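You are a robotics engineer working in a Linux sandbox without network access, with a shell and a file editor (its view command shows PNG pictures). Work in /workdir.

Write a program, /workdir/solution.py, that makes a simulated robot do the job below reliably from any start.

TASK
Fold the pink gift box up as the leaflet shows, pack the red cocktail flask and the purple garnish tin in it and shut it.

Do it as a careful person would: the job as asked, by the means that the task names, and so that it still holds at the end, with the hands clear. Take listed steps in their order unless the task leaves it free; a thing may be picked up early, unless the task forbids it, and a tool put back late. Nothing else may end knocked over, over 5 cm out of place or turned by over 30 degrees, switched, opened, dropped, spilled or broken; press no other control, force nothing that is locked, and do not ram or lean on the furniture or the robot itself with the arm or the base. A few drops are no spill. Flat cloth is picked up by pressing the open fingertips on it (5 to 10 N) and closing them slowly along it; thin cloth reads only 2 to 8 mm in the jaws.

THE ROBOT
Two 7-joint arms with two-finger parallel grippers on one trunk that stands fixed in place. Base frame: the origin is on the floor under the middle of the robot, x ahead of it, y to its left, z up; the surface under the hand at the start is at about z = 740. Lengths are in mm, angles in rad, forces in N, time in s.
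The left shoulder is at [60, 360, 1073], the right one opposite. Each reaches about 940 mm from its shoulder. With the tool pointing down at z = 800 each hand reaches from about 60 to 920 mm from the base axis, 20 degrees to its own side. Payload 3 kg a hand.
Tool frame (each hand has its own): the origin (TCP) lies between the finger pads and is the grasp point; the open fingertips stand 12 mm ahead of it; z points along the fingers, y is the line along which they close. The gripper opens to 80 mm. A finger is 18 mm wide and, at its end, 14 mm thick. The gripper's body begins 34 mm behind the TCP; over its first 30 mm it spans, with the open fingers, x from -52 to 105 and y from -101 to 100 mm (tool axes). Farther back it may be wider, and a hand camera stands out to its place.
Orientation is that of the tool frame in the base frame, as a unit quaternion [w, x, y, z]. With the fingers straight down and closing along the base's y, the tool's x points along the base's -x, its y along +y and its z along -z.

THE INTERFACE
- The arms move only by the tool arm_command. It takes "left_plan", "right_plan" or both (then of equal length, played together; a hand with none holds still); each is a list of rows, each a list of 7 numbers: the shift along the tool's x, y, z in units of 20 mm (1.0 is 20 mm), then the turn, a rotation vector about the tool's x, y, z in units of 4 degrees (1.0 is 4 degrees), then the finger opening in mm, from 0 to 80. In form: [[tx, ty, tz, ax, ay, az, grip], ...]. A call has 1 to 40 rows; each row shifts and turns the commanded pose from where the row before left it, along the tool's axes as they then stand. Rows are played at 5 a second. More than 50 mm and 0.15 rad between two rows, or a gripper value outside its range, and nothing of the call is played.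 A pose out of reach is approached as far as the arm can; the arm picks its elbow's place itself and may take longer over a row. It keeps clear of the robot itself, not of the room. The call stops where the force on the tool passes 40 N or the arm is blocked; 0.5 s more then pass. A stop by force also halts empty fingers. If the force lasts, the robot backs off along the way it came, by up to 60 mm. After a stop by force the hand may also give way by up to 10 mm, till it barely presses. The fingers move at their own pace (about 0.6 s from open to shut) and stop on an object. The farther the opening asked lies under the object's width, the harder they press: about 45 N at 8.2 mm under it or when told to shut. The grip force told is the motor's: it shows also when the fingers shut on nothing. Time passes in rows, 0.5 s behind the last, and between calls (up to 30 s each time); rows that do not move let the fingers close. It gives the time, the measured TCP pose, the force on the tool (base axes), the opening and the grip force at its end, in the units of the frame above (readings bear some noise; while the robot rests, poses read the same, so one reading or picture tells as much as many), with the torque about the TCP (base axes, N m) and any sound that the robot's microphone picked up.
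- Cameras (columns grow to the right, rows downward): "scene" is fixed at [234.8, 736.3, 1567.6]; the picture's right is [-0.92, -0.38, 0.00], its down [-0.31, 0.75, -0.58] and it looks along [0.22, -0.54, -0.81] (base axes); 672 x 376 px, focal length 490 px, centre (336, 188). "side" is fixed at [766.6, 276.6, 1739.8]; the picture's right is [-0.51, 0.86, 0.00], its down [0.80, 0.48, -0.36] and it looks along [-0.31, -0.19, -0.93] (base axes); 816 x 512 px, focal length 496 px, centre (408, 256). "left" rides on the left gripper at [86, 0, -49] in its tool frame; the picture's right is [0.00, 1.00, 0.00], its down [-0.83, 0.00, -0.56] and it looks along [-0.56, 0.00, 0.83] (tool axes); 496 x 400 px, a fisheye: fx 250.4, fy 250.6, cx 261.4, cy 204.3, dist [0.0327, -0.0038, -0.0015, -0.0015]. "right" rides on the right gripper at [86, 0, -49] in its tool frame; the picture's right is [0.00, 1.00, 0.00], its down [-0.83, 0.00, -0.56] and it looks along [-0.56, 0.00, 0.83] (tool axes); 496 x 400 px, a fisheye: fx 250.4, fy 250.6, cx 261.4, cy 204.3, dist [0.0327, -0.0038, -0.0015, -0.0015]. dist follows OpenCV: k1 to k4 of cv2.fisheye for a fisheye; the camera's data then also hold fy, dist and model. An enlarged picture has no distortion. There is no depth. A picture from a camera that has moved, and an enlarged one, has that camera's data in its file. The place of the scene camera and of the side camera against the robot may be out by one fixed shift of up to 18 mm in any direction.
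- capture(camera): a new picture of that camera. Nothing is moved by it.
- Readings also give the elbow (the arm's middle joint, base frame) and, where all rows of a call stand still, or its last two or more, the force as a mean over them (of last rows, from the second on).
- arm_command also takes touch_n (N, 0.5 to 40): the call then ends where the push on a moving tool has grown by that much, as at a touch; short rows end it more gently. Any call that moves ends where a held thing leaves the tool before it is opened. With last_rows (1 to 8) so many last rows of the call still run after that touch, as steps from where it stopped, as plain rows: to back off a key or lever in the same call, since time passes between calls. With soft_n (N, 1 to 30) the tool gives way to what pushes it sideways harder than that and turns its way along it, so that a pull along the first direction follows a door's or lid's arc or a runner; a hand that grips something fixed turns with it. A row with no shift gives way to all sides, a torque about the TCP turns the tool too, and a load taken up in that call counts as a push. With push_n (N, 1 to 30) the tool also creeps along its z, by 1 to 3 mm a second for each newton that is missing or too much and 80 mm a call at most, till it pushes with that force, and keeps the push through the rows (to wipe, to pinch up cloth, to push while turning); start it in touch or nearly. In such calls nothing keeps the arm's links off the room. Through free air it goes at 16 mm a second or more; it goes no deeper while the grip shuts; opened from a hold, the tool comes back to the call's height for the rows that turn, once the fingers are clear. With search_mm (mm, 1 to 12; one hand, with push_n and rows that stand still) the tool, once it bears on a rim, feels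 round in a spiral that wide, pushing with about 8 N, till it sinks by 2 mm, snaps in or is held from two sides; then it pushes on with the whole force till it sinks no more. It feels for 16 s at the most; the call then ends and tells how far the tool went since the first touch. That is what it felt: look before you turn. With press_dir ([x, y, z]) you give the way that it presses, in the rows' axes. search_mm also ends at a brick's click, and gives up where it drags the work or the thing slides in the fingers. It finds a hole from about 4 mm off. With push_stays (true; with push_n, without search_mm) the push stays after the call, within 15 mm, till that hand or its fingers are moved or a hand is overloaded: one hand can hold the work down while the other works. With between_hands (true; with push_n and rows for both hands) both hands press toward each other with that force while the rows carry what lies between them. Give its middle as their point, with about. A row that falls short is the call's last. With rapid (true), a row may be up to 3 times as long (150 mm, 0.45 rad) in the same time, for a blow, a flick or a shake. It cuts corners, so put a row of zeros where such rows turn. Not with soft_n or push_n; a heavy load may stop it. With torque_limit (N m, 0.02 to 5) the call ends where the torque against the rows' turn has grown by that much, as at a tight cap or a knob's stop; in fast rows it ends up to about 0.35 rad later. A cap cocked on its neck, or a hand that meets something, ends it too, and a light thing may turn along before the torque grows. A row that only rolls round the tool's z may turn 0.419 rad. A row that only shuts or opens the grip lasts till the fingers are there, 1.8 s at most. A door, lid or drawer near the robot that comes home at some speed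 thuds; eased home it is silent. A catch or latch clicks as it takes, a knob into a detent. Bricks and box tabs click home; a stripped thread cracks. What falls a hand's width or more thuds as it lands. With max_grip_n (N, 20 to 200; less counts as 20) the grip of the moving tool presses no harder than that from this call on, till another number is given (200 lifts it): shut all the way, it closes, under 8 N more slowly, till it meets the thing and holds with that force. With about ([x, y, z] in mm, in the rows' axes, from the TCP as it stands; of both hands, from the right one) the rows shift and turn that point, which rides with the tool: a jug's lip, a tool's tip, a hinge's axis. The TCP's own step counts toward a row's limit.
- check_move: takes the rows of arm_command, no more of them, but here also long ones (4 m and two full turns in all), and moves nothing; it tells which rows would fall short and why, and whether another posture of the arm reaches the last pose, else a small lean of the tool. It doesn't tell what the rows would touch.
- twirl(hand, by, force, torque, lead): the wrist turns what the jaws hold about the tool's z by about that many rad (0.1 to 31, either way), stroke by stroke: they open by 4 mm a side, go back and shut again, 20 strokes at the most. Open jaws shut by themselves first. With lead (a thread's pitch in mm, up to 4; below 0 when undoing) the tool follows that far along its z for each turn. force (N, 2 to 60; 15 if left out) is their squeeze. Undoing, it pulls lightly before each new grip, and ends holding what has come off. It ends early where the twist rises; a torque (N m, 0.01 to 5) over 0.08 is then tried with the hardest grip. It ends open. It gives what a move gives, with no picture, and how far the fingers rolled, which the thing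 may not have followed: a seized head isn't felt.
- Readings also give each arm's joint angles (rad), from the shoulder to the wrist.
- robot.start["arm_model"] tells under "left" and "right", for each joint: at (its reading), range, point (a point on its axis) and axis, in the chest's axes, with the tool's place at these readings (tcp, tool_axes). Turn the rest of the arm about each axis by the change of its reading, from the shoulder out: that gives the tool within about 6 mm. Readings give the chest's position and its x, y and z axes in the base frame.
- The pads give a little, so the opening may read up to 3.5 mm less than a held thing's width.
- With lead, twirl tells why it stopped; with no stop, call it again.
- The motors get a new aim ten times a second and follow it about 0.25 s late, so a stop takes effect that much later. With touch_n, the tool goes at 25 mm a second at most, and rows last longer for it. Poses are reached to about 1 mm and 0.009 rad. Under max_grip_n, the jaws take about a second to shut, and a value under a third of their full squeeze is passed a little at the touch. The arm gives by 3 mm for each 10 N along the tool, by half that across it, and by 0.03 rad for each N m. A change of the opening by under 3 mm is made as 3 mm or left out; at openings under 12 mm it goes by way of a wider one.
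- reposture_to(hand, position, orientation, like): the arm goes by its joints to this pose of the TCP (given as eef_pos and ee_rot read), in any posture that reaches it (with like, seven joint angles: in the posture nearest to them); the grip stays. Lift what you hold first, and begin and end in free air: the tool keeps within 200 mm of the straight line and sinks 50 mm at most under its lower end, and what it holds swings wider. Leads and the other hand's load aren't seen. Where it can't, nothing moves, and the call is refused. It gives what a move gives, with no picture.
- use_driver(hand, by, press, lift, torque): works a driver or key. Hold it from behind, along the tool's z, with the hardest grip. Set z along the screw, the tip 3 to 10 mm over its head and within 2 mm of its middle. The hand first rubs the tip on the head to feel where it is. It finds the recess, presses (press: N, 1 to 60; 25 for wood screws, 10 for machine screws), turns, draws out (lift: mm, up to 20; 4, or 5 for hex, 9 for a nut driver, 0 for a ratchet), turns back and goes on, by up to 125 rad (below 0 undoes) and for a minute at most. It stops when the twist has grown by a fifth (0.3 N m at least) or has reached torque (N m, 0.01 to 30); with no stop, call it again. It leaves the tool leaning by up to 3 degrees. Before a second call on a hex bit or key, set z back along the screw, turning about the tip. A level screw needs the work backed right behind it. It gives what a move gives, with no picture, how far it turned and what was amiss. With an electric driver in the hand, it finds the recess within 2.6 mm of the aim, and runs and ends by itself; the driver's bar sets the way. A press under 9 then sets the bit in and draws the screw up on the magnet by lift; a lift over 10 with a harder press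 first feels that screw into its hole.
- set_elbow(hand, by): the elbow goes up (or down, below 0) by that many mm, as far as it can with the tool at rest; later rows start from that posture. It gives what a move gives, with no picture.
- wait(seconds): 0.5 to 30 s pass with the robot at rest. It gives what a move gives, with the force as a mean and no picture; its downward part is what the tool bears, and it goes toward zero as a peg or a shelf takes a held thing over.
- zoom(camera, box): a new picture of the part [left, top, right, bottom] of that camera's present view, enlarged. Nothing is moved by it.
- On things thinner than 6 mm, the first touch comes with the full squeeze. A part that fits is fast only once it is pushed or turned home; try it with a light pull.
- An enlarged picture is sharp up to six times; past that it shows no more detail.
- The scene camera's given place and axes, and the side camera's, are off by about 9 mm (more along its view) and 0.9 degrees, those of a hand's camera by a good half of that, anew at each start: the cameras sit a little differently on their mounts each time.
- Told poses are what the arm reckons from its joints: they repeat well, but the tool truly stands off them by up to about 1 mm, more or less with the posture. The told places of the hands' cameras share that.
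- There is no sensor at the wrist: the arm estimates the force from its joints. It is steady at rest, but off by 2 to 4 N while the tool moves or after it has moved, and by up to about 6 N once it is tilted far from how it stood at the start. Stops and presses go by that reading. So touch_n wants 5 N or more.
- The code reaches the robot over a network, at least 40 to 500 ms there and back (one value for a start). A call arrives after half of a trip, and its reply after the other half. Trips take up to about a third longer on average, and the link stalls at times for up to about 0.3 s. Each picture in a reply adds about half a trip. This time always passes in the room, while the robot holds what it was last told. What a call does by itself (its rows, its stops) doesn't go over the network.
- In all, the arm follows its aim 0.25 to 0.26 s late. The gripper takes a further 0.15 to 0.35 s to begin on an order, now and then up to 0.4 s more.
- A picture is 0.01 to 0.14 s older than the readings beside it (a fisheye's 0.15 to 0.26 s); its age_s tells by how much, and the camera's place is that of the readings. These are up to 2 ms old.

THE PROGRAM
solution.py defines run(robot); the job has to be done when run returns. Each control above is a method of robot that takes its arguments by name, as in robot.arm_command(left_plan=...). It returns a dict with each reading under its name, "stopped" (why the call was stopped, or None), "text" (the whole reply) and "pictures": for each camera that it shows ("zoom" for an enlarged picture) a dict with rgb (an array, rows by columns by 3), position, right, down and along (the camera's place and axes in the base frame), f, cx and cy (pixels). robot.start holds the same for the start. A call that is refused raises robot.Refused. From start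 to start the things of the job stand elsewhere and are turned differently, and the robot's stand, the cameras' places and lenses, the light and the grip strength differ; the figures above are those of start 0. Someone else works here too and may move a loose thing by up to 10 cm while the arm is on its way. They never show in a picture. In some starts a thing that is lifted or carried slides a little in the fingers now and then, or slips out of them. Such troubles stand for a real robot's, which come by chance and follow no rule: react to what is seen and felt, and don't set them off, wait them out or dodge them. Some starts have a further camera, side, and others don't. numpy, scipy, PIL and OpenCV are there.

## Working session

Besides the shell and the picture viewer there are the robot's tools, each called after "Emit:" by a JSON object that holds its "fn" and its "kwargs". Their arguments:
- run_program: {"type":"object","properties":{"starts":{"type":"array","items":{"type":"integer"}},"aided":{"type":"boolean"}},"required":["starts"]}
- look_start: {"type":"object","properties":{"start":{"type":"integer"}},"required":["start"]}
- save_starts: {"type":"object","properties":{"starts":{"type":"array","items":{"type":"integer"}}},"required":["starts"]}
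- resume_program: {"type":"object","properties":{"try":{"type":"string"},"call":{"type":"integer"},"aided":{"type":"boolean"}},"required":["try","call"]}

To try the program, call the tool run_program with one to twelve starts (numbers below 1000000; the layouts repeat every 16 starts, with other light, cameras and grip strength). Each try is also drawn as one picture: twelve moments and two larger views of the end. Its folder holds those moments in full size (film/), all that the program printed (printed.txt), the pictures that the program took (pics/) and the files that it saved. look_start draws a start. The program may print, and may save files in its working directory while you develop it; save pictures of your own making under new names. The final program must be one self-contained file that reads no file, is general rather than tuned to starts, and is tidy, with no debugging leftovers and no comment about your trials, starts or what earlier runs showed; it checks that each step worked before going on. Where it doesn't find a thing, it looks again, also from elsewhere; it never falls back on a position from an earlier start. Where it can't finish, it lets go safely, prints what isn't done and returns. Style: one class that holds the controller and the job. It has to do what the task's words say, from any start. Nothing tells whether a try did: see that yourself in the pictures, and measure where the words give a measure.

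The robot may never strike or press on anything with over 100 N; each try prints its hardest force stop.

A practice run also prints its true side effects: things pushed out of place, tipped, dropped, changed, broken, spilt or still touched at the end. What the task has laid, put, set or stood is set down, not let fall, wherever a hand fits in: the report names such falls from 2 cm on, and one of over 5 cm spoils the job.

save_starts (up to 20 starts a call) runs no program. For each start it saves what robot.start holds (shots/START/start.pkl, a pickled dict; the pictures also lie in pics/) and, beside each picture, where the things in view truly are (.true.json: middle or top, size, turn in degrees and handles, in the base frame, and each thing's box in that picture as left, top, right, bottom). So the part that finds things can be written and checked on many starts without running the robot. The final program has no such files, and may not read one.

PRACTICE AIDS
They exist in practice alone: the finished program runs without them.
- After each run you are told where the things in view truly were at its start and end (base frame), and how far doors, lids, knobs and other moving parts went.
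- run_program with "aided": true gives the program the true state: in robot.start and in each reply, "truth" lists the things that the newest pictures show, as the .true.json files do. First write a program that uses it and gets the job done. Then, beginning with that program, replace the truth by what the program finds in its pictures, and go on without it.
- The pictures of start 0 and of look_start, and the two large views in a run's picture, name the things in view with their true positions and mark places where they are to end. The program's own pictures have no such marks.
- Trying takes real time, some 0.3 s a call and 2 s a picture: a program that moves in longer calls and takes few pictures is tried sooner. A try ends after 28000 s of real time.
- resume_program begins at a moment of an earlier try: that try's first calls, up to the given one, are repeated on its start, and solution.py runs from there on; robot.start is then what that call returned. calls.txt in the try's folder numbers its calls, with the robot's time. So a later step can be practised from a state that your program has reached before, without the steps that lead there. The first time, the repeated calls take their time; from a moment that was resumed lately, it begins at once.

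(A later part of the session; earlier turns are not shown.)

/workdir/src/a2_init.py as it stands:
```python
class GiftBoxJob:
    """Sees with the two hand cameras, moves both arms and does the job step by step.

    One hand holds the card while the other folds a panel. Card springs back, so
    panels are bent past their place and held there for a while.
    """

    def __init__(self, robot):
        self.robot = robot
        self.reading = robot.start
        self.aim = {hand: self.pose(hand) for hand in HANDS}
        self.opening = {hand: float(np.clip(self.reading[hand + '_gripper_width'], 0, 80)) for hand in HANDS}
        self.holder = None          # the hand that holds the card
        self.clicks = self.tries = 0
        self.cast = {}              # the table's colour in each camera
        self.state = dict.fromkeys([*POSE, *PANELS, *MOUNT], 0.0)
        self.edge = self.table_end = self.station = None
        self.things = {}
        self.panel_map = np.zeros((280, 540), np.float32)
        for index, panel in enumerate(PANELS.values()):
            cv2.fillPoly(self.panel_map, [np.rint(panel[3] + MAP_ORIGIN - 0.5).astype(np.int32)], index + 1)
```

```bash
cd /workdir; cat src/d_hold.py
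```

```text
    # ------------------------------------------------------------ holding and moving the box

    def press(self, hand, spot, azimuth, lean, opening, level=2.8):
        """Press the fingertips on the card with about 25 N and leave them there."""
        def above(height):
            return self.on_tips((*spot, level + height), azimuth, lean)
        self.approach(hand, above(70), opening)
        self.move(hand, [above(5.2)], rest=1)
        unloaded = self.force(hand)[2]
        self.move(hand, [above(-0.3)], step=1.4)
        self.holder = hand
        place, axes = self.aim[hand]
        homeward = np.array([*(SHOULDER[hand] - place[:2]), 0])
        downward = 0.28 * homeward / np.linalg.norm(homeward) - UP   # a loaded arm slides outward
        depth = 6.0
        for _ in range(3):
            self.move(hand, [(place + downward * depth, axes)], step=1.2, rest=1)
            missing = 25 - (self.force(hand)[2] - unloaded)
            if missing < 3:
                return
            depth += min(8, missing / 2)
        if missing > 12:
            raise RuntimeError('the fingers press on nothing')

    def pinch_side(self, hand, u, azimuth, radius=47.0, lean=0.0):
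        """Take the near side wall between the fingers; gives the angle at which the tool stands."""
        def goal(back):
            angle = self.state[self.side(1)]
            tilt = max(angle, 56.0)     # any flatter, and the hand would meet the table
            axes = self.astride(u, azimuth, tilt, radius, lean)[1]
            return self.astride(u, azimuth, (2 * angle + tilt) / 3, radius, lean)[0] - axes[:, 2] * back, axes
        self.approach(hand, goal(60), 34, self.side(1))
        self.move(hand, [goal(35), goal(0)], rest=1)
        self.holder = hand
        if not 1.2 < self.grip(hand, 0) < 5:
            raise RuntimeError('the fingers missed the side wall')
        return max(self.state[self.side(1)], 56.0)

    def swing_side(self, hand, u, azimuth, first, last, radius=47.0, lean=0.0):
        """Turn the near side wall, held in the fingers, about its crease."""
        angles = np.linspace(first, last, int(abs(last - first) / 6) + 2)[1:]
        self.move(hand, [self.astride(u, azimuth, a, radius, lean) for a in angles], rest=1)
        self.state[self.side(1)] = last

    def clamp(self, hand):
        """One hand holds the near side wall upright and down; the other is ready at its end."""
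        if self.holder == hand:
            return
        self.release()
        self.look(OTHER[hand], self.side(1))
        u, azimuth, lean = (50, 0, 20) if hand == 'left' else (-50, 180, -20)
        tilt = self.pinch_side(hand, u, azimuth, 42, lean)
        self.swing_side(hand, u, azimuth, tilt, 90, 42, lean)
        self.swing_side(hand, u, azimuth, 90, 90, 38, lean)
        self.observe(OTHER[hand])

    def carry(self, hand, centre, goal, degrees, step=15.0):
        """Turn the held box about a point of it while that point goes to a goal."""
        start, way = self.aim[hand], []
        for share in np.linspace(0, 1, 9 + int(abs(degrees) / 8))[1:]:
            place, axes = self.swung(start, centre, UP, degrees * share)
            way.append((place + (goal - centre) * share, axes))
        if not self.feasible((hand, way)):
            raise RuntimeError('the box cannot be taken there')
        x, y, _ = goal + rot(UP, degrees) @ (self.at(0, 0, 0) - centre)
        self.move(hand, way, step=step, turn=0.07, rest=1)
        self.state.update(x=x, y=y, yaw=(self.state['yaw'] + degrees) % 360)

    def square_up(self, shift=0.0):
        """Slide the box by its near side wall to the place where both arms can work on it."""
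        goal = np.array([*self.station, TABLE]) + [0, shift, 0]
        for _ in range(3):
            askew = 180 - 90 * self.facing - self.state['yaw'] % 360
            if np.all(np.abs(goal - self.at(0, 0, 0)) < [11, 13, 1]) and abs(askew) < 4:
                return
            self.release()
            self.park('right')
            self.pinch_side('left', 0, 0)
            self.carry('left', self.at(0, 0, 0), goal, 180 - 90 * self.facing - self.state['yaw'] % 360)
            self.release()
            self.look('left', self.side(1))
        raise RuntimeError('the box does not come to its place')

    def turn_round(self):
        """Lift the blank by a side wall and turn it so that its lid lies to the right."""
        self.square_up()
        self.release()
        self.park('right')
        tilt = self.pinch_side('left', 60, 0)
        self.swing_side('left', 60, 0, tilt, tilt - 5)
        middle = self.at(60, 0, 0)
        clear = np.array([self.edge + 40, middle[1], TABLE + 35])    # of what stands farther back
        down = np.array([self.edge + 88, self.station[1] - 60, TABLE])
        stops = [middle, middle + UP * 35, clear, clear, down + UP * 35, down + UP]
        askew = 270 - self.state['yaw']
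        for start, goal, degrees in zip(stops, stops[1:], (0, askew, 180, 0, 0)):
            self.carry('left', start, goal, degrees)
        self.release()
        self.look('left', self.side(1), self.side(-1))

    # ------------------------------------------------------------ folding

    def fold(self, hand, name, crease, out, along, azimuth, length, opening, top, seconds, spread=None):
        """Fold a panel of the held card up to the top angle and keep it there for some seconds.

        The crease is given by a point, the way out from it and the way along it.
        With spread, the fingers open wide and move that far along the panel.
        """
        crease, out, along = (self.axes @ [*vector, 0.0] for vector in (crease, out, along))
        level = self.tool((0, 0, 0), azimuth)[1]
        half = (opening + PAD_THICK) / 2
        corner = np.array([-PAD_HALF * np.sign(level[:, 0] @ out), half * np.sign(level[:, 1] @ along), TIP])

        def finger(which, distance, height, roll=0.0, lead=0.0):
            """Pose with a fingertip that far out; roll lifts finger 1, and lead puts it ahead."""
            axes = rot(np.cross(out, along), lead) @ rot(np.cross(along, UP), roll) @ level
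            tip = self.at(0, 0, height) + crease + out * distance + along * half * which
            return tip - axes @ (corner * [1, which, 1]), axes

        def bent(angle):
            share = 0.0 if spread is None else ramp(angle, 55, 95)
            wider = (80 - opening) * share
            if angle >= 90:
                distance, height = (length - 10) * unit(angle) + CARD_HALF * unit(angle - 90) + [0, CREASE_Z]
            else:
                distance = length * unit(angle)[0] + CARD_HALF
                height = np.interp(angle, (49, 90), (0.62 * length, length - 10 + CREASE_Z))
            place, axes = finger(-1, distance, height)
            return place + along * ((spread or 0) * share + wider / 2), axes, opening + wider

        angle = self.state[name]
        if angle < 20:
            self.prise(hand, finger, length, opening)
        else:
            distance, height = length * unit(angle)
            self.travel(hand, finger(-1, max(distance, 0) + 8, min(0.57 * length, height - 10)), opening)
        first = max(56, min(angle, top))
        self.move(hand, [bent(a) for a in np.linspace(first, top, int((top - first) / 6) + 2)], step=10, rest=1)
        self.dwell(seconds)
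        place, axes, _ = bent(min(top, 90))
        place = place + out * (8 + length * max(0, unit(0.52 * top)[0]))
        self.move(hand, [bent(a) for a in np.arange(top, 95, -15)] + [(place, axes), (place + UP * 60, axes)], step=14)
        self.state[name] = 0.56 * top

    def prise(self, hand, finger, length, opening):
        """Lift the edge of a flat panel by friction with one finger and slip the other under it."""
        bite, lift, lead = 5.5 + self.tries, 7.0, 3.0
        outside = length + 5
        self.travel(hand, finger(1, outside, 6, -1, lead), opening)
        self.move(hand, [finger(1, outside, z, -1, lead) for z in (6, -2.5)], step=1.3)
        floor = self.tip_height(hand)
        if floor < -1.3:        # the panel juts out over the table's edge
            x, y, _ = self.aim[hand][0]
            floor = -1.0 if max(self.edge - x, self.table_end - y) > 28 else 0.5 + 0.4 * self.tries
        self.move(hand, [finger(1, r, floor + 0.3, -1, lead) for r in np.linspace(outside, length - bite, 12)])
        roll = np.degrees(np.arcsin((lift - 1) / (opening + PAD_THICK)))
        inner = np.sqrt(length ** 2 - lift ** 2) - bite
        way = [finger(1, length - bite, floor + lift / 2, (roll - 1) / 2, lead),
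               finger(1, inner, floor + lift, roll, lead), finger(1, inner, floor + lift, roll),
               finger(-1, inner, floor + 1.5, roll, -lead)]
        for angle in range(17, 50, 8):
            cos, sin = unit(angle)
            fade = (49 - angle) / 40
            way.append(finger(-1, (length - bite) * cos, min(0.62 * length, length * sin - lift + 1),
                              roll * fade, -lead * fade))
        self.move(hand, way)

    def first_holds(self):
        """Ways to hold the flat blank that leave its near side to the other hand, the best first."""
        for hold_u, hold_v, lean, work_u in ((-45, -25, -35, 30), (-30, -52, -35, 20), (-60, -25, -45, 20)):
            for holder, sign in (('right', 1), ('left', -1)):
                hold = (hold_u * sign, hold_v), 90 - 90 * sign, lean * sign
                over, down = (self.on_tips((*hold[0], z), *hold[1:]) for z in (120, -5))
                work = [self.tool((work_u * sign, v, z), 90) for v, z in ((150, 130), (143, 0), (115, 28), (88, 38))]
                if self.feasible((holder, next(self.routes(holder, over, 80)) + [down]), (OTHER[holder], work)):
                    yield holder, hold, work_u * sign, sign

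    def raise_near_side(self):
        self.release()
        self.park()
        choice = next(self.first_holds(), None)
        if not choice:
            raise RuntimeError('the blank is out of reach')
        holder, hold, u, sign = choice
        self.press(holder, *hold, 80)
        self.look(OTHER[holder])
        self.fold(OTHER[holder], self.side(1), (u, SIDE_V), (0, 1), (sign, 0), 90, WALL, 60, 84, 4)
        self.look(OTHER[holder], self.side(1))

    def raise_far_side(self):
        self.release()
        self.square_up()
        self.look('left')
        self.press('right', (-25, 50), 0, -12, 16)
        self.observe('left')
        self.fold('left', self.side(-1), (30, -SIDE_V), (0, -1), (1, 0), 90, WALL, 40, 85, 2)
        self.look('left', self.side(-1))

    def set_sides(self):
        """Bend both side walls far inward, so that they stay nearly upright."""
        self.release()
        self.square_up()
        self.look('left')
        tilt = self.pinch_side('right', -40, 180)
        self.swing_side('right', -40, 180, tilt, 127)
        self.dwell(8)
        self.swing_side('right', -40, 180, 127, 90)
        self.swing_side('right', -40, 180, 90, 90, 45)
        self.observe('left', self.side(-1))
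        self.fold('left', self.side(-1), (30, -SIDE_V), (0, -1), (1, 0), 90, WALL, 0, 135, 8)
        self.look('left', self.side(-1))
        self.release()
        self.look('right', self.side(1))

    def fold_ear(self, name, su, sv):
        """Sweep an ear round into the box with the closed fingers."""
        hand = 'left' if su > 0 else 'right'
        if self.holder != OTHER[hand]:
            self.square_up()
            self.clamp(OTHER[hand])
        height = 23 if sv > 0 else 15
        cos, sin = unit(self.state[self.side(sv)])
        crease = np.array([EAR_U * su, sv * (SIDE_V + height * cos / sin), height])

        def behind(angle, gap=0.0):
            ahead, outward = (np.array([*(unit(a) * [su, -sv]), 0]) for a in (angle, angle - 90))
            rest = (90 - angle) * (sv < 0)
            azimuth = 90 - su * (90 + rest)
            x, y, _ = np.abs(self.tool(crease, azimuth)[1].T @ self.axes @ outward)
            offset = CARD_HALF + gap + PAD_HALF * x + 19 * y
            return self.tool(crease + 40 * ahead + offset * outward, azimuth, 0, sv * max(0, rest) / 15)
        self.travel(hand, behind(0, 10 + (WALL + 1 - height) * max(0, cos)), 0)
        self.move(hand, [behind(a) for a in np.linspace(0, 142, 19)], turn=0.145, rest=1)
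        self.dwell(7)
        self.move(hand, [behind(a) for a in np.linspace(142, 90, 5)] + [behind(90, 20)])
        self.state[name] = 82.0
        self.look(hand, name)

    def raise_front(self):
        """Tip the box, slip a finger under the front strip and stand the front wall up."""
        self.clamp('right')
        held = self.aim['right']
        tipped = [self.swung((held[0] + UP * 4, held[1]), self.at(-79, 0, 0), self.axes[:, 1], -angle)
                  for angle in np.linspace(0, 14, 5)]
        self.travel('left', self.along_u(225, 20, 42, 40))
        self.move('right', tipped, rest=1)
        self.move('left', [self.along_u(160, 20, 42, 40)], step=15, rest=1)
        self.move('right', tipped[::-1] + [held], rest=1)
        arc = (25, 80, 42), (37, 78, 40), (50, 76, 34), (62, 74, 26), (75, 72, 16), (88, 72, 8), (94, 72, 6)
        self.move('left', [self.along_u(*(radius * unit(angle) + [END_U, CREASE_Z]), lean, 40)
                           for angle, radius, lean in arc], rest=1)
        self.dwell(5)
        self.move('left', [self.along_u(*pose, 40) for pose in ((100, 76, 6), (150, 85, 10), (190, 130, 20))])
        self.state['front'] = 50.0
        self.look('left', 'front')

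    def roll_front(self):
        """Roll the inner wall over the front ears and squeeze it against the front wall."""
        def rolled(rim, inner, radius, lean, gap=None):
            """The outer finger lies on the inner wall; given a gap, the other one closes in behind the front."""
            hinge = np.array([END_U, WALL + CREASE_Z]) + 6.8 * unit(90 + rim)
            normal, closing = unit(rim + inner), unit(-lean)
            point = hinge + radius * unit(90 + rim + inner) + CARD_HALF * normal
            point += PAD_THICK * closing * (normal @ closing > 0.1)
            opening = 55.0 if gap is None else float(([83 + gap, 55] - point) @ closing)
            return *self.along_u(*point, lean, -opening / 2), opening

        def squeeze(pose):
            """The wall gives way between the fingers, which the robot takes for a loss of grip."""
            for _ in range(4):
                try:
                    return self.move('left', [pose], step=6, rest=3)
                except RuntimeError as stop:
                    if 'left the tool' not in str(stop):
                        raise
        self.clamp('right')
        behind = [self.along_u(u, z, 20, -27.5 - PAD_THICK) for u, z in ((178, 60), (150, 66), (120, 74), (95, 75))]
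        self.travel('left', behind[0], 55)
        self.move('left', behind[1:] + [rolled(0, 0, 14, 20)], step=12)
        self.move('left', [rolled(*fold, 20) for fold in ((15, 8, 14), (30, 10, 15), (45, 10, 19))], step=3, rest=1)
        self.move('left', [rolled(*fold, 20) for fold in ((58, 12, 28), (72, 12, 26), (85, 15, 32))], step=5, rest=1)
        for fold in ((92, 23, 38, 16, 3), (92, 38, 41, 12, 1), (92, 53, 42, 7, 0),
                     (92, 63, 42, 3, 0), (92, 71, 42, 0, 0), (90, 81, 42, 0, 0)):
            squeeze(rolled(*fold))
        squeeze((*self.along_u(78.1, 14.5, 0, 0), 0))
        self.grip('left', 40)
        self.rise('left', 100)
        self.release()
        walls = ['front', 'rim', 'inner'] + [part(kind, sv) for kind in ('side', 'front ear') for sv in (1, -1)]
        self.state.update(dict.fromkeys(walls, 90.0))
        self.look('right')
        self.look('left', 'front', 'rim', 'inner')

    def lock_tabs(self):
        """Press on the rolled wall until its tabs click into their slots."""
        self.look('right')
        self.press('left', (76.5, (0, 42, -42)[self.tries % 3]), 90, 0, 0, 57)
        self.rise('left', 60)
        self.holder = None
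        self.look('left', 'front')

    def crease_wing(self, sv):
        """Bend a wing of the lid so far that it stays upright."""
        name = part('wing', sv)
        self.release()
        self.square_up()
        self.look('right', end=True)
        self.press('left', (-178, -50 * sv), 180, 35, 0)
        self.observe('right')
        self.fold('right', name, (-222, sv * WING_V), (0, sv), (-1, 0), 90, WING, 24, 158, 7 + 5 * self.tries, 30)
        self.look('right', name, end=True)

    def crease_flap(self):
        self.release()
        self.look('right', end=True)
        self.press('left', (-178, 0), 180, 35, 60)
        self.observe('right')
        self.fold('right', 'flap', (FLAP_U, 0), (-1, 0), (0, 1), 180, FLAP, 50, 90, 3)
        self.look('right', 'flap', end=True)

    def lift_lid(self):
        """Lift the lid and the back wall off the table by the near wing."""
        self.square_up()
        self.clamp('left')
        pinch = self.tool((-222, WING_V, 34), 0, -25, spot=(0, 0, 0))
        lifted = [self.swung(pinch, self.at(-END_U, 0, CREASE_Z), self.axes[:, 1], a) for a in np.linspace(0, 55, 10)]
        self.travel('right', (pinch[0] + UP * 35, pinch[1]), 30)
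        self.move('right', [pinch], rest=1)
        if not 1.2 < self.grip('right', 0) < 5:
            raise RuntimeError('the fingers missed the wing')
        self.move('right', lifted, rest=1)
        self.dwell(2)
        self.move('right', lifted[:3:-1])
        self.state['back'] = 18.0
        self.let_go('right', 30, 45, 30)
        self.look('right', 'back')

    def raise_back(self):
        """Push the back wall upright by the far end of the lid."""
        def behind(angle, drop, gap=0.0):
            corner = np.array([-END_U, CREASE_Z]) + (WALL + LID + CARD_HALF) * unit(180 - angle)
            u, z = corner - drop * unit(120) - gap * unit(30)
            return self.tool((u, 0, z), 0, -30, spot=(PAD_HALF, 0, TIP))
        self.clamp('left')
        start = self.state['back']
        place, axes = behind(start, 22, 10)
        self.travel('right', (place - self.axes[:, 0] * 25, axes), 30, lowest=200)
        arc = [(start, 22)] + [(a, 18 if a < 50 else 15) for a in (40, 55, 70, 85, 93) if a > start]
        self.move('right', [behind(*pose) for pose in arc], step=12, rest=1)
        self.dwell(6)
        self.move('right', [behind(a, 15) for a in (80, 65, 50, 38)], step=20, rest=1)
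        place, axes = self.aim['right']
        self.move('right', [(place - self.axes[:, 0] * 30 + UP * 80, axes)])
        self.state['back'] = 40.0
        self.look('right', 'back')

    # ------------------------------------------------------------ shutting

    def on_lid(self, slope, rear=None, lean=25.0):
        """Pose with one finger on the lid at this slope and, if given, the other one at u = rear."""
        closing, normal = unit(lean), unit(90 + slope)
        hinge = np.array([-81.0, WALL + CREASE_Z]) + CARD_HALF * normal
        if rear is None:
            point = hinge + 138 * unit(slope) - (80 + PAD_THICK) * closing
        else:
            point = rear, hinge[1] + max(-(rear - hinge[0] + span * closing[0]) * normal[0] / normal[1]
                                         - span * closing[1] for span in (80, 80 + PAD_THICK))
        return self.along_u(*point, -lean, -40)

    def lower_lid(self):
        """Bring the lid over and down, wings inside, until its flap is just above the front wall."""
        def behind(back):
            slope = 180 - back - self.state['lid']
            hinge = np.array([-END_U, CREASE_Z]) + WALL * unit(180 - back)
            if slope > 100:
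                point = hinge + (LID + CARD_HALF) * unit(slope) - 15 * unit(104)
            else:
                point = hinge + 138 * unit(slope) + CARD_HALF * unit(90 + slope)
            return self.along_u(*point, -25, 40 + PAD_THICK)
        self.square_up()
        self.clamp('left')
        start, slope = self.state['back'] - 8, 90 - self.state['lid']
        place, axes = behind(start)
        self.travel('right', (place - self.axes[:, 0] * 15, axes), lowest=280)
        self.move('right', [behind(a) for a in np.linspace(start, 78, 5)] + [behind(90)], step=15)
        self.move('right', [self.on_lid(a) for a in (80, 68) if a < slope], step=10, rest=1)
        place, axes = self.pose('left')[0], self.aim['left'][1]
        self.move('left', [(place, axes)])
        self.grip('left', 30)
        self.holder = None
        self.move('left', [(place - axes[:, 2] * 35, axes), (*self.tool((220, 20, 130), 0, 25), 80)])
        self.move('right', [self.on_lid(a, -89) for a in (55, 50, 45, 38, 30, 24) if a < slope], step=8, rest=1)
        self.move('right', [self.on_lid(20, rear, 27.5) for rear in (-89, -82.9)], step=4, rest=1)
        self.state.update(back=90.0, lid=69.0)

    def shut_lid(self):
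        """Lower the lid while one finger steers its flap in behind the front wall."""
        def tip_at(u, z):
            return self.tool((u, 0, z), 0, 25, spot=(-PAD_HALF, 0, TIP))

        def on_flap(angle, radius, gap=0.0):
            crease = np.array([-END_U, WALL + CREASE_Z]) + LID * unit(20)
            return tip_at(*(crease + radius * unit(20 - angle) + (CARD_HALF + gap) * unit(110 - angle)))
        self.lower_lid()
        self.observe('left', 'flap')
        self.aim['left'] = self.pose('left')
        self.move('left', [(*on_flap(35, 34, 25), 0), on_flap(40, 34, 4)], step=15)
        self.move('left', [on_flap(*pose) for pose in ((60, 36), (75, 35), (88, 34), (100, 33))], step=5, rest=1)
        for slope, u, z in ((16, 69, 72), (12, 70, 68), (9, 71, 66)):
            self.play({'right': [self.on_lid(slope, -82.9, slope + 7.5)], 'left': [tip_at(u, z)]},
                      step=4, turn=0.03, rest=1)
        self.move('left', [self.tool((100, 0, 80), 0, 25), self.tool((160, 0, 120), 0, 25)], step=12)
        self.move('right', [self.on_lid(a, -82.9, a + 7.5) for a in (5, 2, 0.5)], step=3, turn=0.02, rest=1)
        self.dwell(8)
        place, axes = self.aim['right']
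        self.move('right', [(place + self.axes @ shift, axes) for shift in ((-5, 0, 10), (-20, 0, 100))], step=8)
        self.state.update(back=89.0, lid=91.0, flap=88.0)
        self.look('right', 'back', 'lid')
```

```bash
cd /workdir; cat src/e_job.py; cat dev/devlog.py; cat src/build.sh dev/last.sh
```

```text
    # ------------------------------------------------------------ the flask and the tin

    @staticmethod
    def footprint(name, middle, heading):
        """Points that cover the flask or the tin as seen from above."""
        width, length = THINGS[name]
        grid = np.stack(np.meshgrid(np.linspace(-0.5, 0.5, 11) * length, np.linspace(-0.5, 0.5, 7) * width), -1)
        points = grid.reshape(-1, 2)
        if name == 'flask':
            points = np.vstack([points, [length / 2 + CAP / 2, 0], [length / 2 + CAP, 0]])
        else:
            points = points * np.minimum(1, width / 2 / (np.linalg.norm(points, axis=1, keepdims=True) + 1e-9))
        return middle + points @ rot(UP, heading)[:2, :2].T

    def room(self, name, points):
        """How far points are from the other thing."""
        others = [self.footprint(other, *found) for other, found in self.things.items() if other != name]
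        return cdist(points, np.vstack(others)).min()

    def hand_fits(self, name, place, axes):
        """Whether the open right hand can come down to this pose past the box and the other thing."""
        tips = [(place + axes @ [0, sign * 45, TIP])[:2] for sign in (1, -1)]
        x, y, z = ((self.outline(self.state) - place) @ axes).T
        body = (x > -58) & (x < 110) & (np.abs(y) < 106) & (z < -30)
        fingers = (np.abs(x) < 12) & (np.abs(y) < 56) & (z < TIP)
        return self.room(name, tips) > 10 and not np.any(body | fingers)

    def inside(self, name, middle, heading):
        """Whether a thing that lies there is within the walls of the box."""
        local = (self.footprint(name, middle, heading) - self.at(0, 0, 0)[:2]) @ self.axes[:2, :2]
        return bool(np.all(np.abs(local) < 80))

    def in_the_way(self, name, middle, heading, margin=36.0):
        """Whether a thing that lies there is where the box is to be slid or folded."""
        points = self.footprint(name, middle, heading)
        flat = {**dict.fromkeys(PANELS, 0.0), **dict(zip(POSE, [*self.station, 90]))}
        hull = cv2.convexHull(self.outline(flat)[:, :2].astype(np.float32))
        if any(cv2.pointPolygonTest(hull, point, True) > -margin for point in points.tolist()):
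            return True
        poses = np.linspace([self.state[key] for key in POSE], [*self.station, 180 - 90 * self.facing], 10)
        return any(cdist(points, self.outline({**self.state, **dict(zip(POSE, pose))})[:, :2]).min() < 6
                   for pose in poses[1:])

    def grasp(self, name, leans, height):
        """A pose in which the right hand reaches a thing with its fingertips at this height, or None."""
        middle, heading = self.things[name]
        away = (middle - SHOULDER['right']) / np.linalg.norm(middle - SHOULDER['right'])
        headings = (heading, heading + 180) if name == 'flask' else range(0, 360, 15)
        for lean in leans:
            liked, slant, poses = away if lean else unit(200), unit(lean)[1], []
            for camera in sorted(headings, key=lambda h: -unit(h) @ liked):
                axes = rot(UP, camera) @ rot((0, 1, 0), -lean) @ upright(0)
                place = [*(middle + 6 * slant * unit(camera)), TABLE + height + PAD_HALF * slant] - axes[:, 2] * TIP
                if (not lean or unit(camera) @ away > 0.5) and self.hand_fits(name, place, axes):
                    poses.append((place, axes))
            for place, axes in poses[:4]:
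                if self.feasible(('right', next(self.routes('right', (place + [*(4 * away), 0], axes), 76)))):
                    return place, axes
        return None

    def pick(self, name, leans, height):
        """Take a thing up off the table, looking again on the way down; gives the pose it was taken in."""
        for _ in range(4):
            pose = self.grasp(name, leans, height)
            if pose is None:
                raise RuntimeError(f'the {name} is out of reach')
            self.travel('right', (pose[0] + UP * 100, pose[1]), 76)
            if self.find(name) > 12:
                continue
            place, axes = self.grasp(name, leans, height) or pose
            if Rotation.from_matrix(axes.T @ pose[1]).magnitude() > 0.6:
                continue
            self.move('right', [(place + UP * 100, axes), (place + UP * 30, axes)], step=25, rest=1)
            self.move('right', [(place, axes)], step=5, touch_n=12)
            if abs(self.grip('right', 40) - THINGS[name][0]) > 5:
                self.let_go('right', 76)
                raise RuntimeError(f'the fingers missed the {name}')
            self.move('right', [(place + UP * 15, axes)], step=8)
            return place, axes
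        raise RuntimeError(f'the {name} does not stay in one place')

    def put(self, pose, opening):
        """Lower the held thing until it stands, and let it go."""
        place, axes = pose
        self.move('right', [(np.array([*place[:2], self.aim['right'][0][2]]), axes)])
        try:
            self.move('right', [(place + UP * 4, axes)], step=5, touch_n=10)
        except RuntimeError:
            if self.aim['right'][0][2] > place[2] + 12:
                raise
        else:
            self.move('right', [(place - UP * 0.5, axes)], step=1.5, rest=1)
        self.grip('right', opening)
        self.rise('right', 70)

    def bring(self, name, source, deliver):
        """Deliver the held thing; if that fails with the thing still in hand, put it back."""
        try:
            deliver()
        except RuntimeError:
            if self.opening['right'] < THINGS[name][0] and self.width('right') > 44:
                self.travel('right', (source[0] + UP * 15, source[1]), 40, lowest=55, margin=45)
                self.put(source, 76)
            raise

    def free_spot(self, name):
        """The nearest place on the bare table where a thing is out of the way and in easy reach."""
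        middle, heading = self.things[name]
        wood = np.max([self.plan_view(view, 'wood') for view in next(self.overviews())], 0)
        bare = cv2.erode((wood > 0.5).astype(np.uint8), np.ones((5, 5), np.uint8))
        own, corner = self.footprint(name, middle, heading), np.array([self.edge, self.table_end])
        spots = [np.array([x, y]) for x in np.arange(corner[0], 900, 10) for y in np.arange(corner[1], 200, 10)]
        for spot in sorted(spots, key=lambda p: np.linalg.norm(p - middle)):
            points = own + spot - middle
            if np.linalg.norm(spot - SHOULDER['right']) < REACH - 20 and np.all(points > corner + 20):
                rows, columns = ((points - np.array(AREA)[:, 0]) / CELL).round().astype(int).T
                vacant = (bare[rows, columns] > 0) | (cdist(points, own).min(1) < 35)
                if vacant.all() and self.room(name, points) > 35 and not self.in_the_way(name, spot, heading, 42):
                    return spot
        raise RuntimeError(f'there is no room for the {name}')

    def set_aside(self, name):
        """Move a thing over the table to a better place."""
        spot = self.free_spot(name)
        place, axes = source = self.pick(name, LEANS, 3)
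        goal = place + [*(spot - self.things[name][0]), 0]

        def deliver():
            self.travel('right', (goal + UP * 15, axes), 40, lowest=55, margin=45)
            self.put((goal, axes), 76)
        self.bring(name, source, deliver)
        self.rise('right', 30)
        self.find(name)

    def slot(self, name, sign):
        """Where a thing goes in the box, and the hand's azimuth; sign tells which end the cap is at."""
        if name == 'flask':
            return (20, -sign * CAP / 2), 90
        grid = [(u, v) for u in range(-40, 41, 10) for v in range(-40, 41, 10)]
        for spot in sorted(grid, key=lambda p: np.hypot(p[0] + 40, p[1])):
            middle = self.at(*spot, 0)[:2]
            flask = self.footprint('flask', *self.things['flask'])
            for azimuth in (0, 90):
                across = unit(azimuth + 90) * (59 + PAD_THICK) / 2
                tips = np.array([spot + across, spot - across])
                clear = cdist([self.at(*tip, 0)[:2] for tip in tips], flask).min() > 12
                if clear and np.abs(tips).max() < 62 and cdist([middle], flask).min() > 29:
                    return spot, azimuth
        raise RuntimeError('there is no room for the tin in the box')

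    def pack(self, name):
        """Lay a thing in the open box."""
        self.release()
        self.look('left')
        if self.tries:
            self.find(name)
        if self.inside(name, *self.things[name]):
            return
        if not self.grasp(name, (0,), 8.7):
            if not self.grasp(name, LEANS, 3):
                self.square_up(shift=110)
            self.set_aside(name)
        self.square_up()
        source = self.pick(name, (0,), 8.7)     # held high, so that the hand stays above the walls
        spot, azimuth = self.slot(name, np.sign(unit(self.things[name][1]) @ source[1][:2, 0]))

        def deliver():
            self.travel('right', self.tool((*spot, 85), azimuth), 40, lowest=55, margin=45)
            if self.observe('left') > 25:
                raise RuntimeError('the box has been moved')
            self.put(self.tool((*spot, 11.5), azimuth), 59)
        self.bring(name, source, deliver)
        self.move('right', [(*self.tool((*spot, 130), azimuth), 80)], rest=2)
        self.find(name)

    # ------------------------------------------------------------ the job

    def survey(self):
        """Find the blank and the table, and learn from the blank how the cameras sit on the hands."""
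        self.state.update(dict.fromkeys(MOUNT, 0.0))
        loose = {'x': 20.0, 'y': 20.0, 'yaw': 5.0, **MOUNT}
        for wide in self.overviews():
            rough = self.search_table(wide, self.state)
            if self.refine(wide, rough, loose, (20, 14, 9, 5, 3))[3] > 0.7:
                break
        else:
            raise RuntimeError('the blank is not to be seen')
        self.state = rough
        over = {}
        for hand, u in zip(HANDS, sorted((60 * self.facing, -230 * self.facing), reverse=True)):
            out = self.at(u, 0, 0)[:2] - [30, 0] - SHOULDER[hand]
            over[hand] = np.array([*(SHOULDER[hand] + out * min(1, 730 / np.linalg.norm(out))), TABLE])
        views = []
        for heading, height in ((180, 230), (255, 150), (180, 100), (105, 150)):
            self.play({hand: [(over[hand] + UP * height, upright(heading), 80.0)] for hand in HANDS}, rest=2)
            views += [self.capture(hand) for hand in HANDS]
        state = self.refine(views, rough, loose, (20, 14, 9, 5, 3, 3))[0]
        if any(self.refine([view], state, {'x': 0.1}, (3,))[3] < 0.75 for view in views):
            raise RuntimeError('the pictures of the blank do not agree')
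        self.state = state
        self.edge, self.table_end = self.find_table(wide + views[:4])
        self.things = {name: found for name in THINGS if (found := self.find_thing(wide + views[:4], name))}

    def choose_station(self):
        """Choose where to fold the box: by the table's edge, in reach and, if it can be, clear of the things."""
        x = self.edge + 91
        farthest = min(np.sqrt(REACH ** 2 - (x + 45) ** 2) - 285, np.sqrt(REACH ** 2 - (x - 50) ** 2) - 390)
        places = [np.array([x, y]) for y in np.arange(min(180, farthest), farthest + 1, 10)]
        for self.station in places + places[:1]:
            if not self.hindering():
                break

    def hindering(self, margin=36.0):
        return [name for name in THINGS if self.in_the_way(name, *self.things[name], margin)]

    def make_room(self):
        """Look where the things lie now, and move those that are in the way."""
        self.release()
        self.park()
        for name in THINGS:
            self.find(name)
        for name in self.hindering(31):
            self.set_aside(name)

    def stand_clear(self):
        """Take both hands off the work, the holding one last."""
        for hand in sorted(HANDS, key=lambda name: name == self.holder):
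            try:
                if hand == self.holder:
                    self.release()
                elif self.aim[hand][0][2] < TABLE + 120 or self.opening[hand] == 0:
                    self.let_go(hand, back=20)
            except RuntimeError as trouble:
                print(f'The {hand} hand does not come free: {trouble}')
        self.park()

    def step(self, what, action, done=None, panels=()):
        """Do something until the pictures show that it is done; after trouble, start from a fresh look."""
        for self.tries in range(4):
            try:
                if done is None or not done():
                    action()
                if done is None or done():
                    return
                print(f'{what}: not done yet')
            except RuntimeError as trouble:
                print(f'{what}: {trouble}')
                self.stand_clear()
                if self.station is not None:
                    self.find_box(self.side(1), *panels)
        raise RuntimeError(f'could not {what}')

    def fold_step(self, what, action, least, *panels):
        """A step that is done once these panels stand at that angle or more."""
        self.step(what, action, lambda: all(self.state[name] >= least for name in panels), panels)

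    def prepare(self):
        self.step('survey the table', self.survey)
        for name in set(THINGS) - set(self.things):
            self.find(name)
        self.choose_station()
        if self.hindering():
            self.step('make room', self.make_room)

    def fold_sides(self):
        self.fold_step('raise the near side', self.raise_near_side, 32, self.side(1))
        self.fold_step('raise the far side', self.raise_far_side, 32, self.side(-1))
        self.fold_step('set the sides upright', self.set_sides, 66, self.side(1), self.side(-1))
        self.step('turn the blank round', self.turn_round, lambda: self.facing > 0)

    def fold_ears(self):
        for su, kind in ((-1, 'back ear'), (1, 'front ear')):
            for sv in (-1, 1):
                name = part(kind, sv)
                self.fold_step(f'fold in a {kind}', lambda: self.fold_ear(name, su, sv), 66, name)

    def fold_front(self):
        self.fold_step('raise the front wall', self.raise_front, 30, 'front')
        self.clicks = 0
        self.fold_step('roll the inner wall', self.roll_front, 70, 'front', 'rim', 'inner')
        self.step('lock the tabs', self.lock_tabs)
        self.step('lock the tabs', self.lock_tabs, lambda: self.clicks >= 2 or self.tries > 2)

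    def fold_back(self):
        self.step('make room', self.make_room)
        for sv in (-1, 1):
            self.fold_step('crease a wing', lambda: self.crease_wing(sv), 80, part('wing', sv))
        self.fold_step('crease the flap', self.crease_flap, 35, 'flap')
        self.fold_step('lift the lid', self.lift_lid, 10, 'back')
        self.fold_step('raise the back wall', self.raise_back, 32, 'back')

    def pack_things(self):
        for name in THINGS:
            self.step(f'pack the {name}', lambda: self.pack(name), lambda: self.inside(name, *self.things[name]))

    def shut_box(self):
        self.step('shut the lid', self.shut_lid, lambda: self.state['back'] + self.state['lid'] > 173,
                  ('back', 'lid', 'flap'))

    def run(self):
        stages = [('finding the things', self.prepare), ('the sides', self.fold_sides),
                  ('the ears', self.fold_ears), ('the front wall', self.fold_front),
                  ('the back wall and the lid', self.fold_back), ('packing', self.pack_things),
                  ('shutting the box', self.shut_box)]
        try:
            while stages:
                stages[0][1]()
                stages.pop(0)
            print('The box is folded, packed and shut.')
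        except RuntimeError as trouble:
            print(f'Stopped: {trouble}. Not done: {", ".join(what for what, _ in stages)}.')
        try:
            self.stand_clear()
        except RuntimeError as trouble:
            print(f'The hands stay where they are: {trouble}')


def run(robot):
    GiftBoxJob(robot).run()


# ---------------------------------------------------------------- development wrapper
import pickle, base64, traceback, time
np.set_printoptions(precision=1, suppress=True, linewidth=220)
def print(*a):
    with open('log.txt','a') as f: f.write(' '.join(str(x) for x in a)+'\n')
TN={'front':'front wall','rim':'wall top','inner':'inner wall','back':'back wall','lid':'lid','flap':'lid flap'}
for _s,_w in ((1,'right'),(-1,'left')):
    TN.update({part('side',_s):f'{_w} side',part('wing',_s):f'{_w} lid wing',part('front ear',_s):f'{_w} front ear',part('back ear',_s):f'{_w} back ear'})
PIV={'pink gift box':((0,0),[]),'left side':((0,-76.5),[]),'right side':((0,76.5),[]),'front wall':((81.5,0),[]),'back wall':((-81.5,0),[]),
 'lid':((-134.5,0),['back wall']),'lid flap':((-287.5,0),['back wall','lid']),'wall top':((134.5,0),['front wall']),'inner wall':((141.3,0),['front wall','wall top'])}
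SNAP=None; FROM=0; UPTO=99; TRACE=False
KEEP=('aim','opening','holder','clicks','cast','state','edge','table_end','station','things')
def short(n): return ''.join(w[0] for w in n.rstrip('+-').split())+(n[-1] if n[-1] in '+-' else n[1])
class Dev(GiftBoxJob):
    def __init__(s,robot):
        s.n=0; s.T={}; s.fresh=set(); s.looks=[]; s.snaps={}; s.pics={}; s.stage=0
        super().__init__(robot)
        if SNAP:
            d=pickle.loads(base64.b64decode(SNAP)); s.n=d.pop('n'); s.__dict__.update(d)
    def call(s,control,**k):
        s.n+=1; r=super().call(control,**k); t=r.get('truth')
        if t:
            if isinstance(t,dict): t=t['things']
            t={x['name'].replace('pink gift box ',''):x for x in t}; s.T.update(t); s.fresh=set(t)
        if control=='check_move':
            s.why=[v for q,v in r.items() if 'short' in q]
            if s.why: print('     check',str(s.why)[:170])
        elif control!='capture':
            for l in r['text'].split('\n'):
                if not l.startswith(('clock','left_','right_','chest','left joints','right joints','stops so far','hardest')): print(f'  NOTE #{s.n} {traceback.extract_stack()[-4].name}/{traceback.extract_stack()[-5].name}:',l[:200])
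            if TRACE and s.station is not None:
                B=s.axes.T; print(f'      #{s.n}',*[f"{h[0]}{B@(s.pose(h)[0]-s.at(0,0,0))} F{B@s.force(h)} g{s.width(h):.1f}" for h in HANDS if h+'_plan' in k],s.true_text())
        return r
    def capture(s,hand):
        v=super().capture(hand); v['n']=s.n; return v
    def true_state(s):
        if 'pink gift box' not in s.T: return None
        A=[];Q=[]; b=s.T['pink gift box']
        for n,(p,par) in PIV.items():
            if n in s.fresh and all(q in s.fresh and abs(s.T[q]['now'])<3 for q in par): A.append(p); Q.append(s.T[n].get('pivot',s.T[n]['centre'])[:2])
        if len(A)<3: c,yaw=b['centre'][:2],b['yaw']-90
        else:
            A,Q=np.array(A,float),np.array(Q,float); a,q=A-A.mean(0),Q-Q.mean(0)
            yaw=np.degrees(np.arctan2((a[:,0]*q[:,1]-a[:,1]*q[:,0]).sum(),(a*q).sum())); c=Q.mean(0)-rot(UP,yaw)[:2,:2]@A.mean(0)
        return {'x':c[0],'y':c[1],'yaw':yaw%360,**{n:s.T[t]['now'] for n,t in TN.items() if t in s.fresh}}
    def true_text(s):
        t=s.true_state()
        return '' if not t else f"T({t['x']:.0f},{t['y']:.0f},{t['yaw']:.0f}) "+' '.join(f'{short(n)}{t[n]:.0f}' for n in TN if abs(t.get(n,0))>3)
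    def refine(s,*a,**k):
        r=super().refine(*a,**k); s.q=r[2:]; return r
    def fit(s,views,state,panels=()):
        r=super().fit(views,state,panels); t=s.true_state(); st=traceback.extract_stack()
        who=[f.name for f in st if f.name not in ('fit','observe','look','approach')][-1]
        s.looks.append(dict(n=[(v['n'],v['hand']) for v in views],prior=dict(state),panels=panels,result=r,truth=t,cast=dict(s.cast),who=who))
        o=f"[{s.reading['clock']:.0f}] #{s.n} {who} {views[0]['hand'][0]} n{s.q[0]} {s.q[1]:.2f}"
        if r is None: o+=' FAILED '+s.true_text()
        else:
            o+=f" ({r['x']:.0f},{r['y']:.0f},{r['yaw']:.0f})"
            if t: o+=f" e{np.array([r['x']-t['x'],r['y']-t['y'],(r['yaw']-t['yaw']+180)%360-180])}"
            o+=' '+' '.join(f"{short(n)}{r[n]:.0f}"+(f"/{t[n]:.0f}" if t and n in t else '') for n in TN if n in panels or (t and n in t and abs(t[n]-r[n])>6))
        print(o); return r
    def find_thing(s,views,name):
        r=super().find_thing(views,name); t=s.T.get({'flask':'red cocktail flask','tin':'purple garnish tin'}[name])
        print(f"[{s.reading['clock']:.0f}] #{s.n} {name}",r and (r[0]+(9.5*unit(r[1]) if name=='flask' else 0),round(r[1])),t and (t['centre'],t['yaw']+90,t['tilt'])); return r
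    def step(s,what,action,done=None,panels=()):
        if done is None or not done():
            s.snaps[s.n]=(s.stage,what,pickle.dumps({'n':s.n,**{k:getattr(s,k) for k in KEEP}})); print(f'== #{s.n} {what}'); s.save()
        return super().step(what,action,done,panels)
    def choose_station(s):
        super().choose_station(); t=s.true_state(); r=s.state
        print('edge',s.edge,s.table_end,'station',s.station,'pose',np.array([r[k] for k in POSE]),t and np.array([r[k]-t[k] for k in POSE]),'mount',np.array([r[k] for k in MOUNT]))
    def save(s): pickle.dump((s.looks,s.snaps),open('dev.pkl','wb'))
for _i,_n in enumerate(('prepare','fold_sides','fold_ears','fold_front','fold_back','pack_things','shut_box')):
    def _f(s,_i=_i,_n=_n):
        if FROM<=_i<=UPTO: s.stage=_i; getattr(GiftBoxJob,_n)(s)
    setattr(Dev,_n,_f)
def run(robot):
    d=Dev(robot)
    try: d.run()
    except Exception: print(traceback.format_exc())
    print('END',d.reading['clock'],d.true_text()); d.save()
#!/bin/bash
# build.sh [dev files...]
cd /workdir; cat src/a_head.py src/a2_init.py src/b_see.py src/b2_things.py src/c_move.py src/d_hold.py src/e_job.py "$@" > solution.py
python3 -m pyflakes solution.py 2>/dev/null; python3 -c "compile(open('solution.py').read(),'s','exec')" && wc -l solution.py
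#!/bin/bash
d=$(ls -d /workdir/runs/* | sort -V | tail -1); echo $d; cat $d/log.txt
```

```bash
cd /workdir; src/build.sh dev/devlog.py
```

```text
1518 solution.py
```

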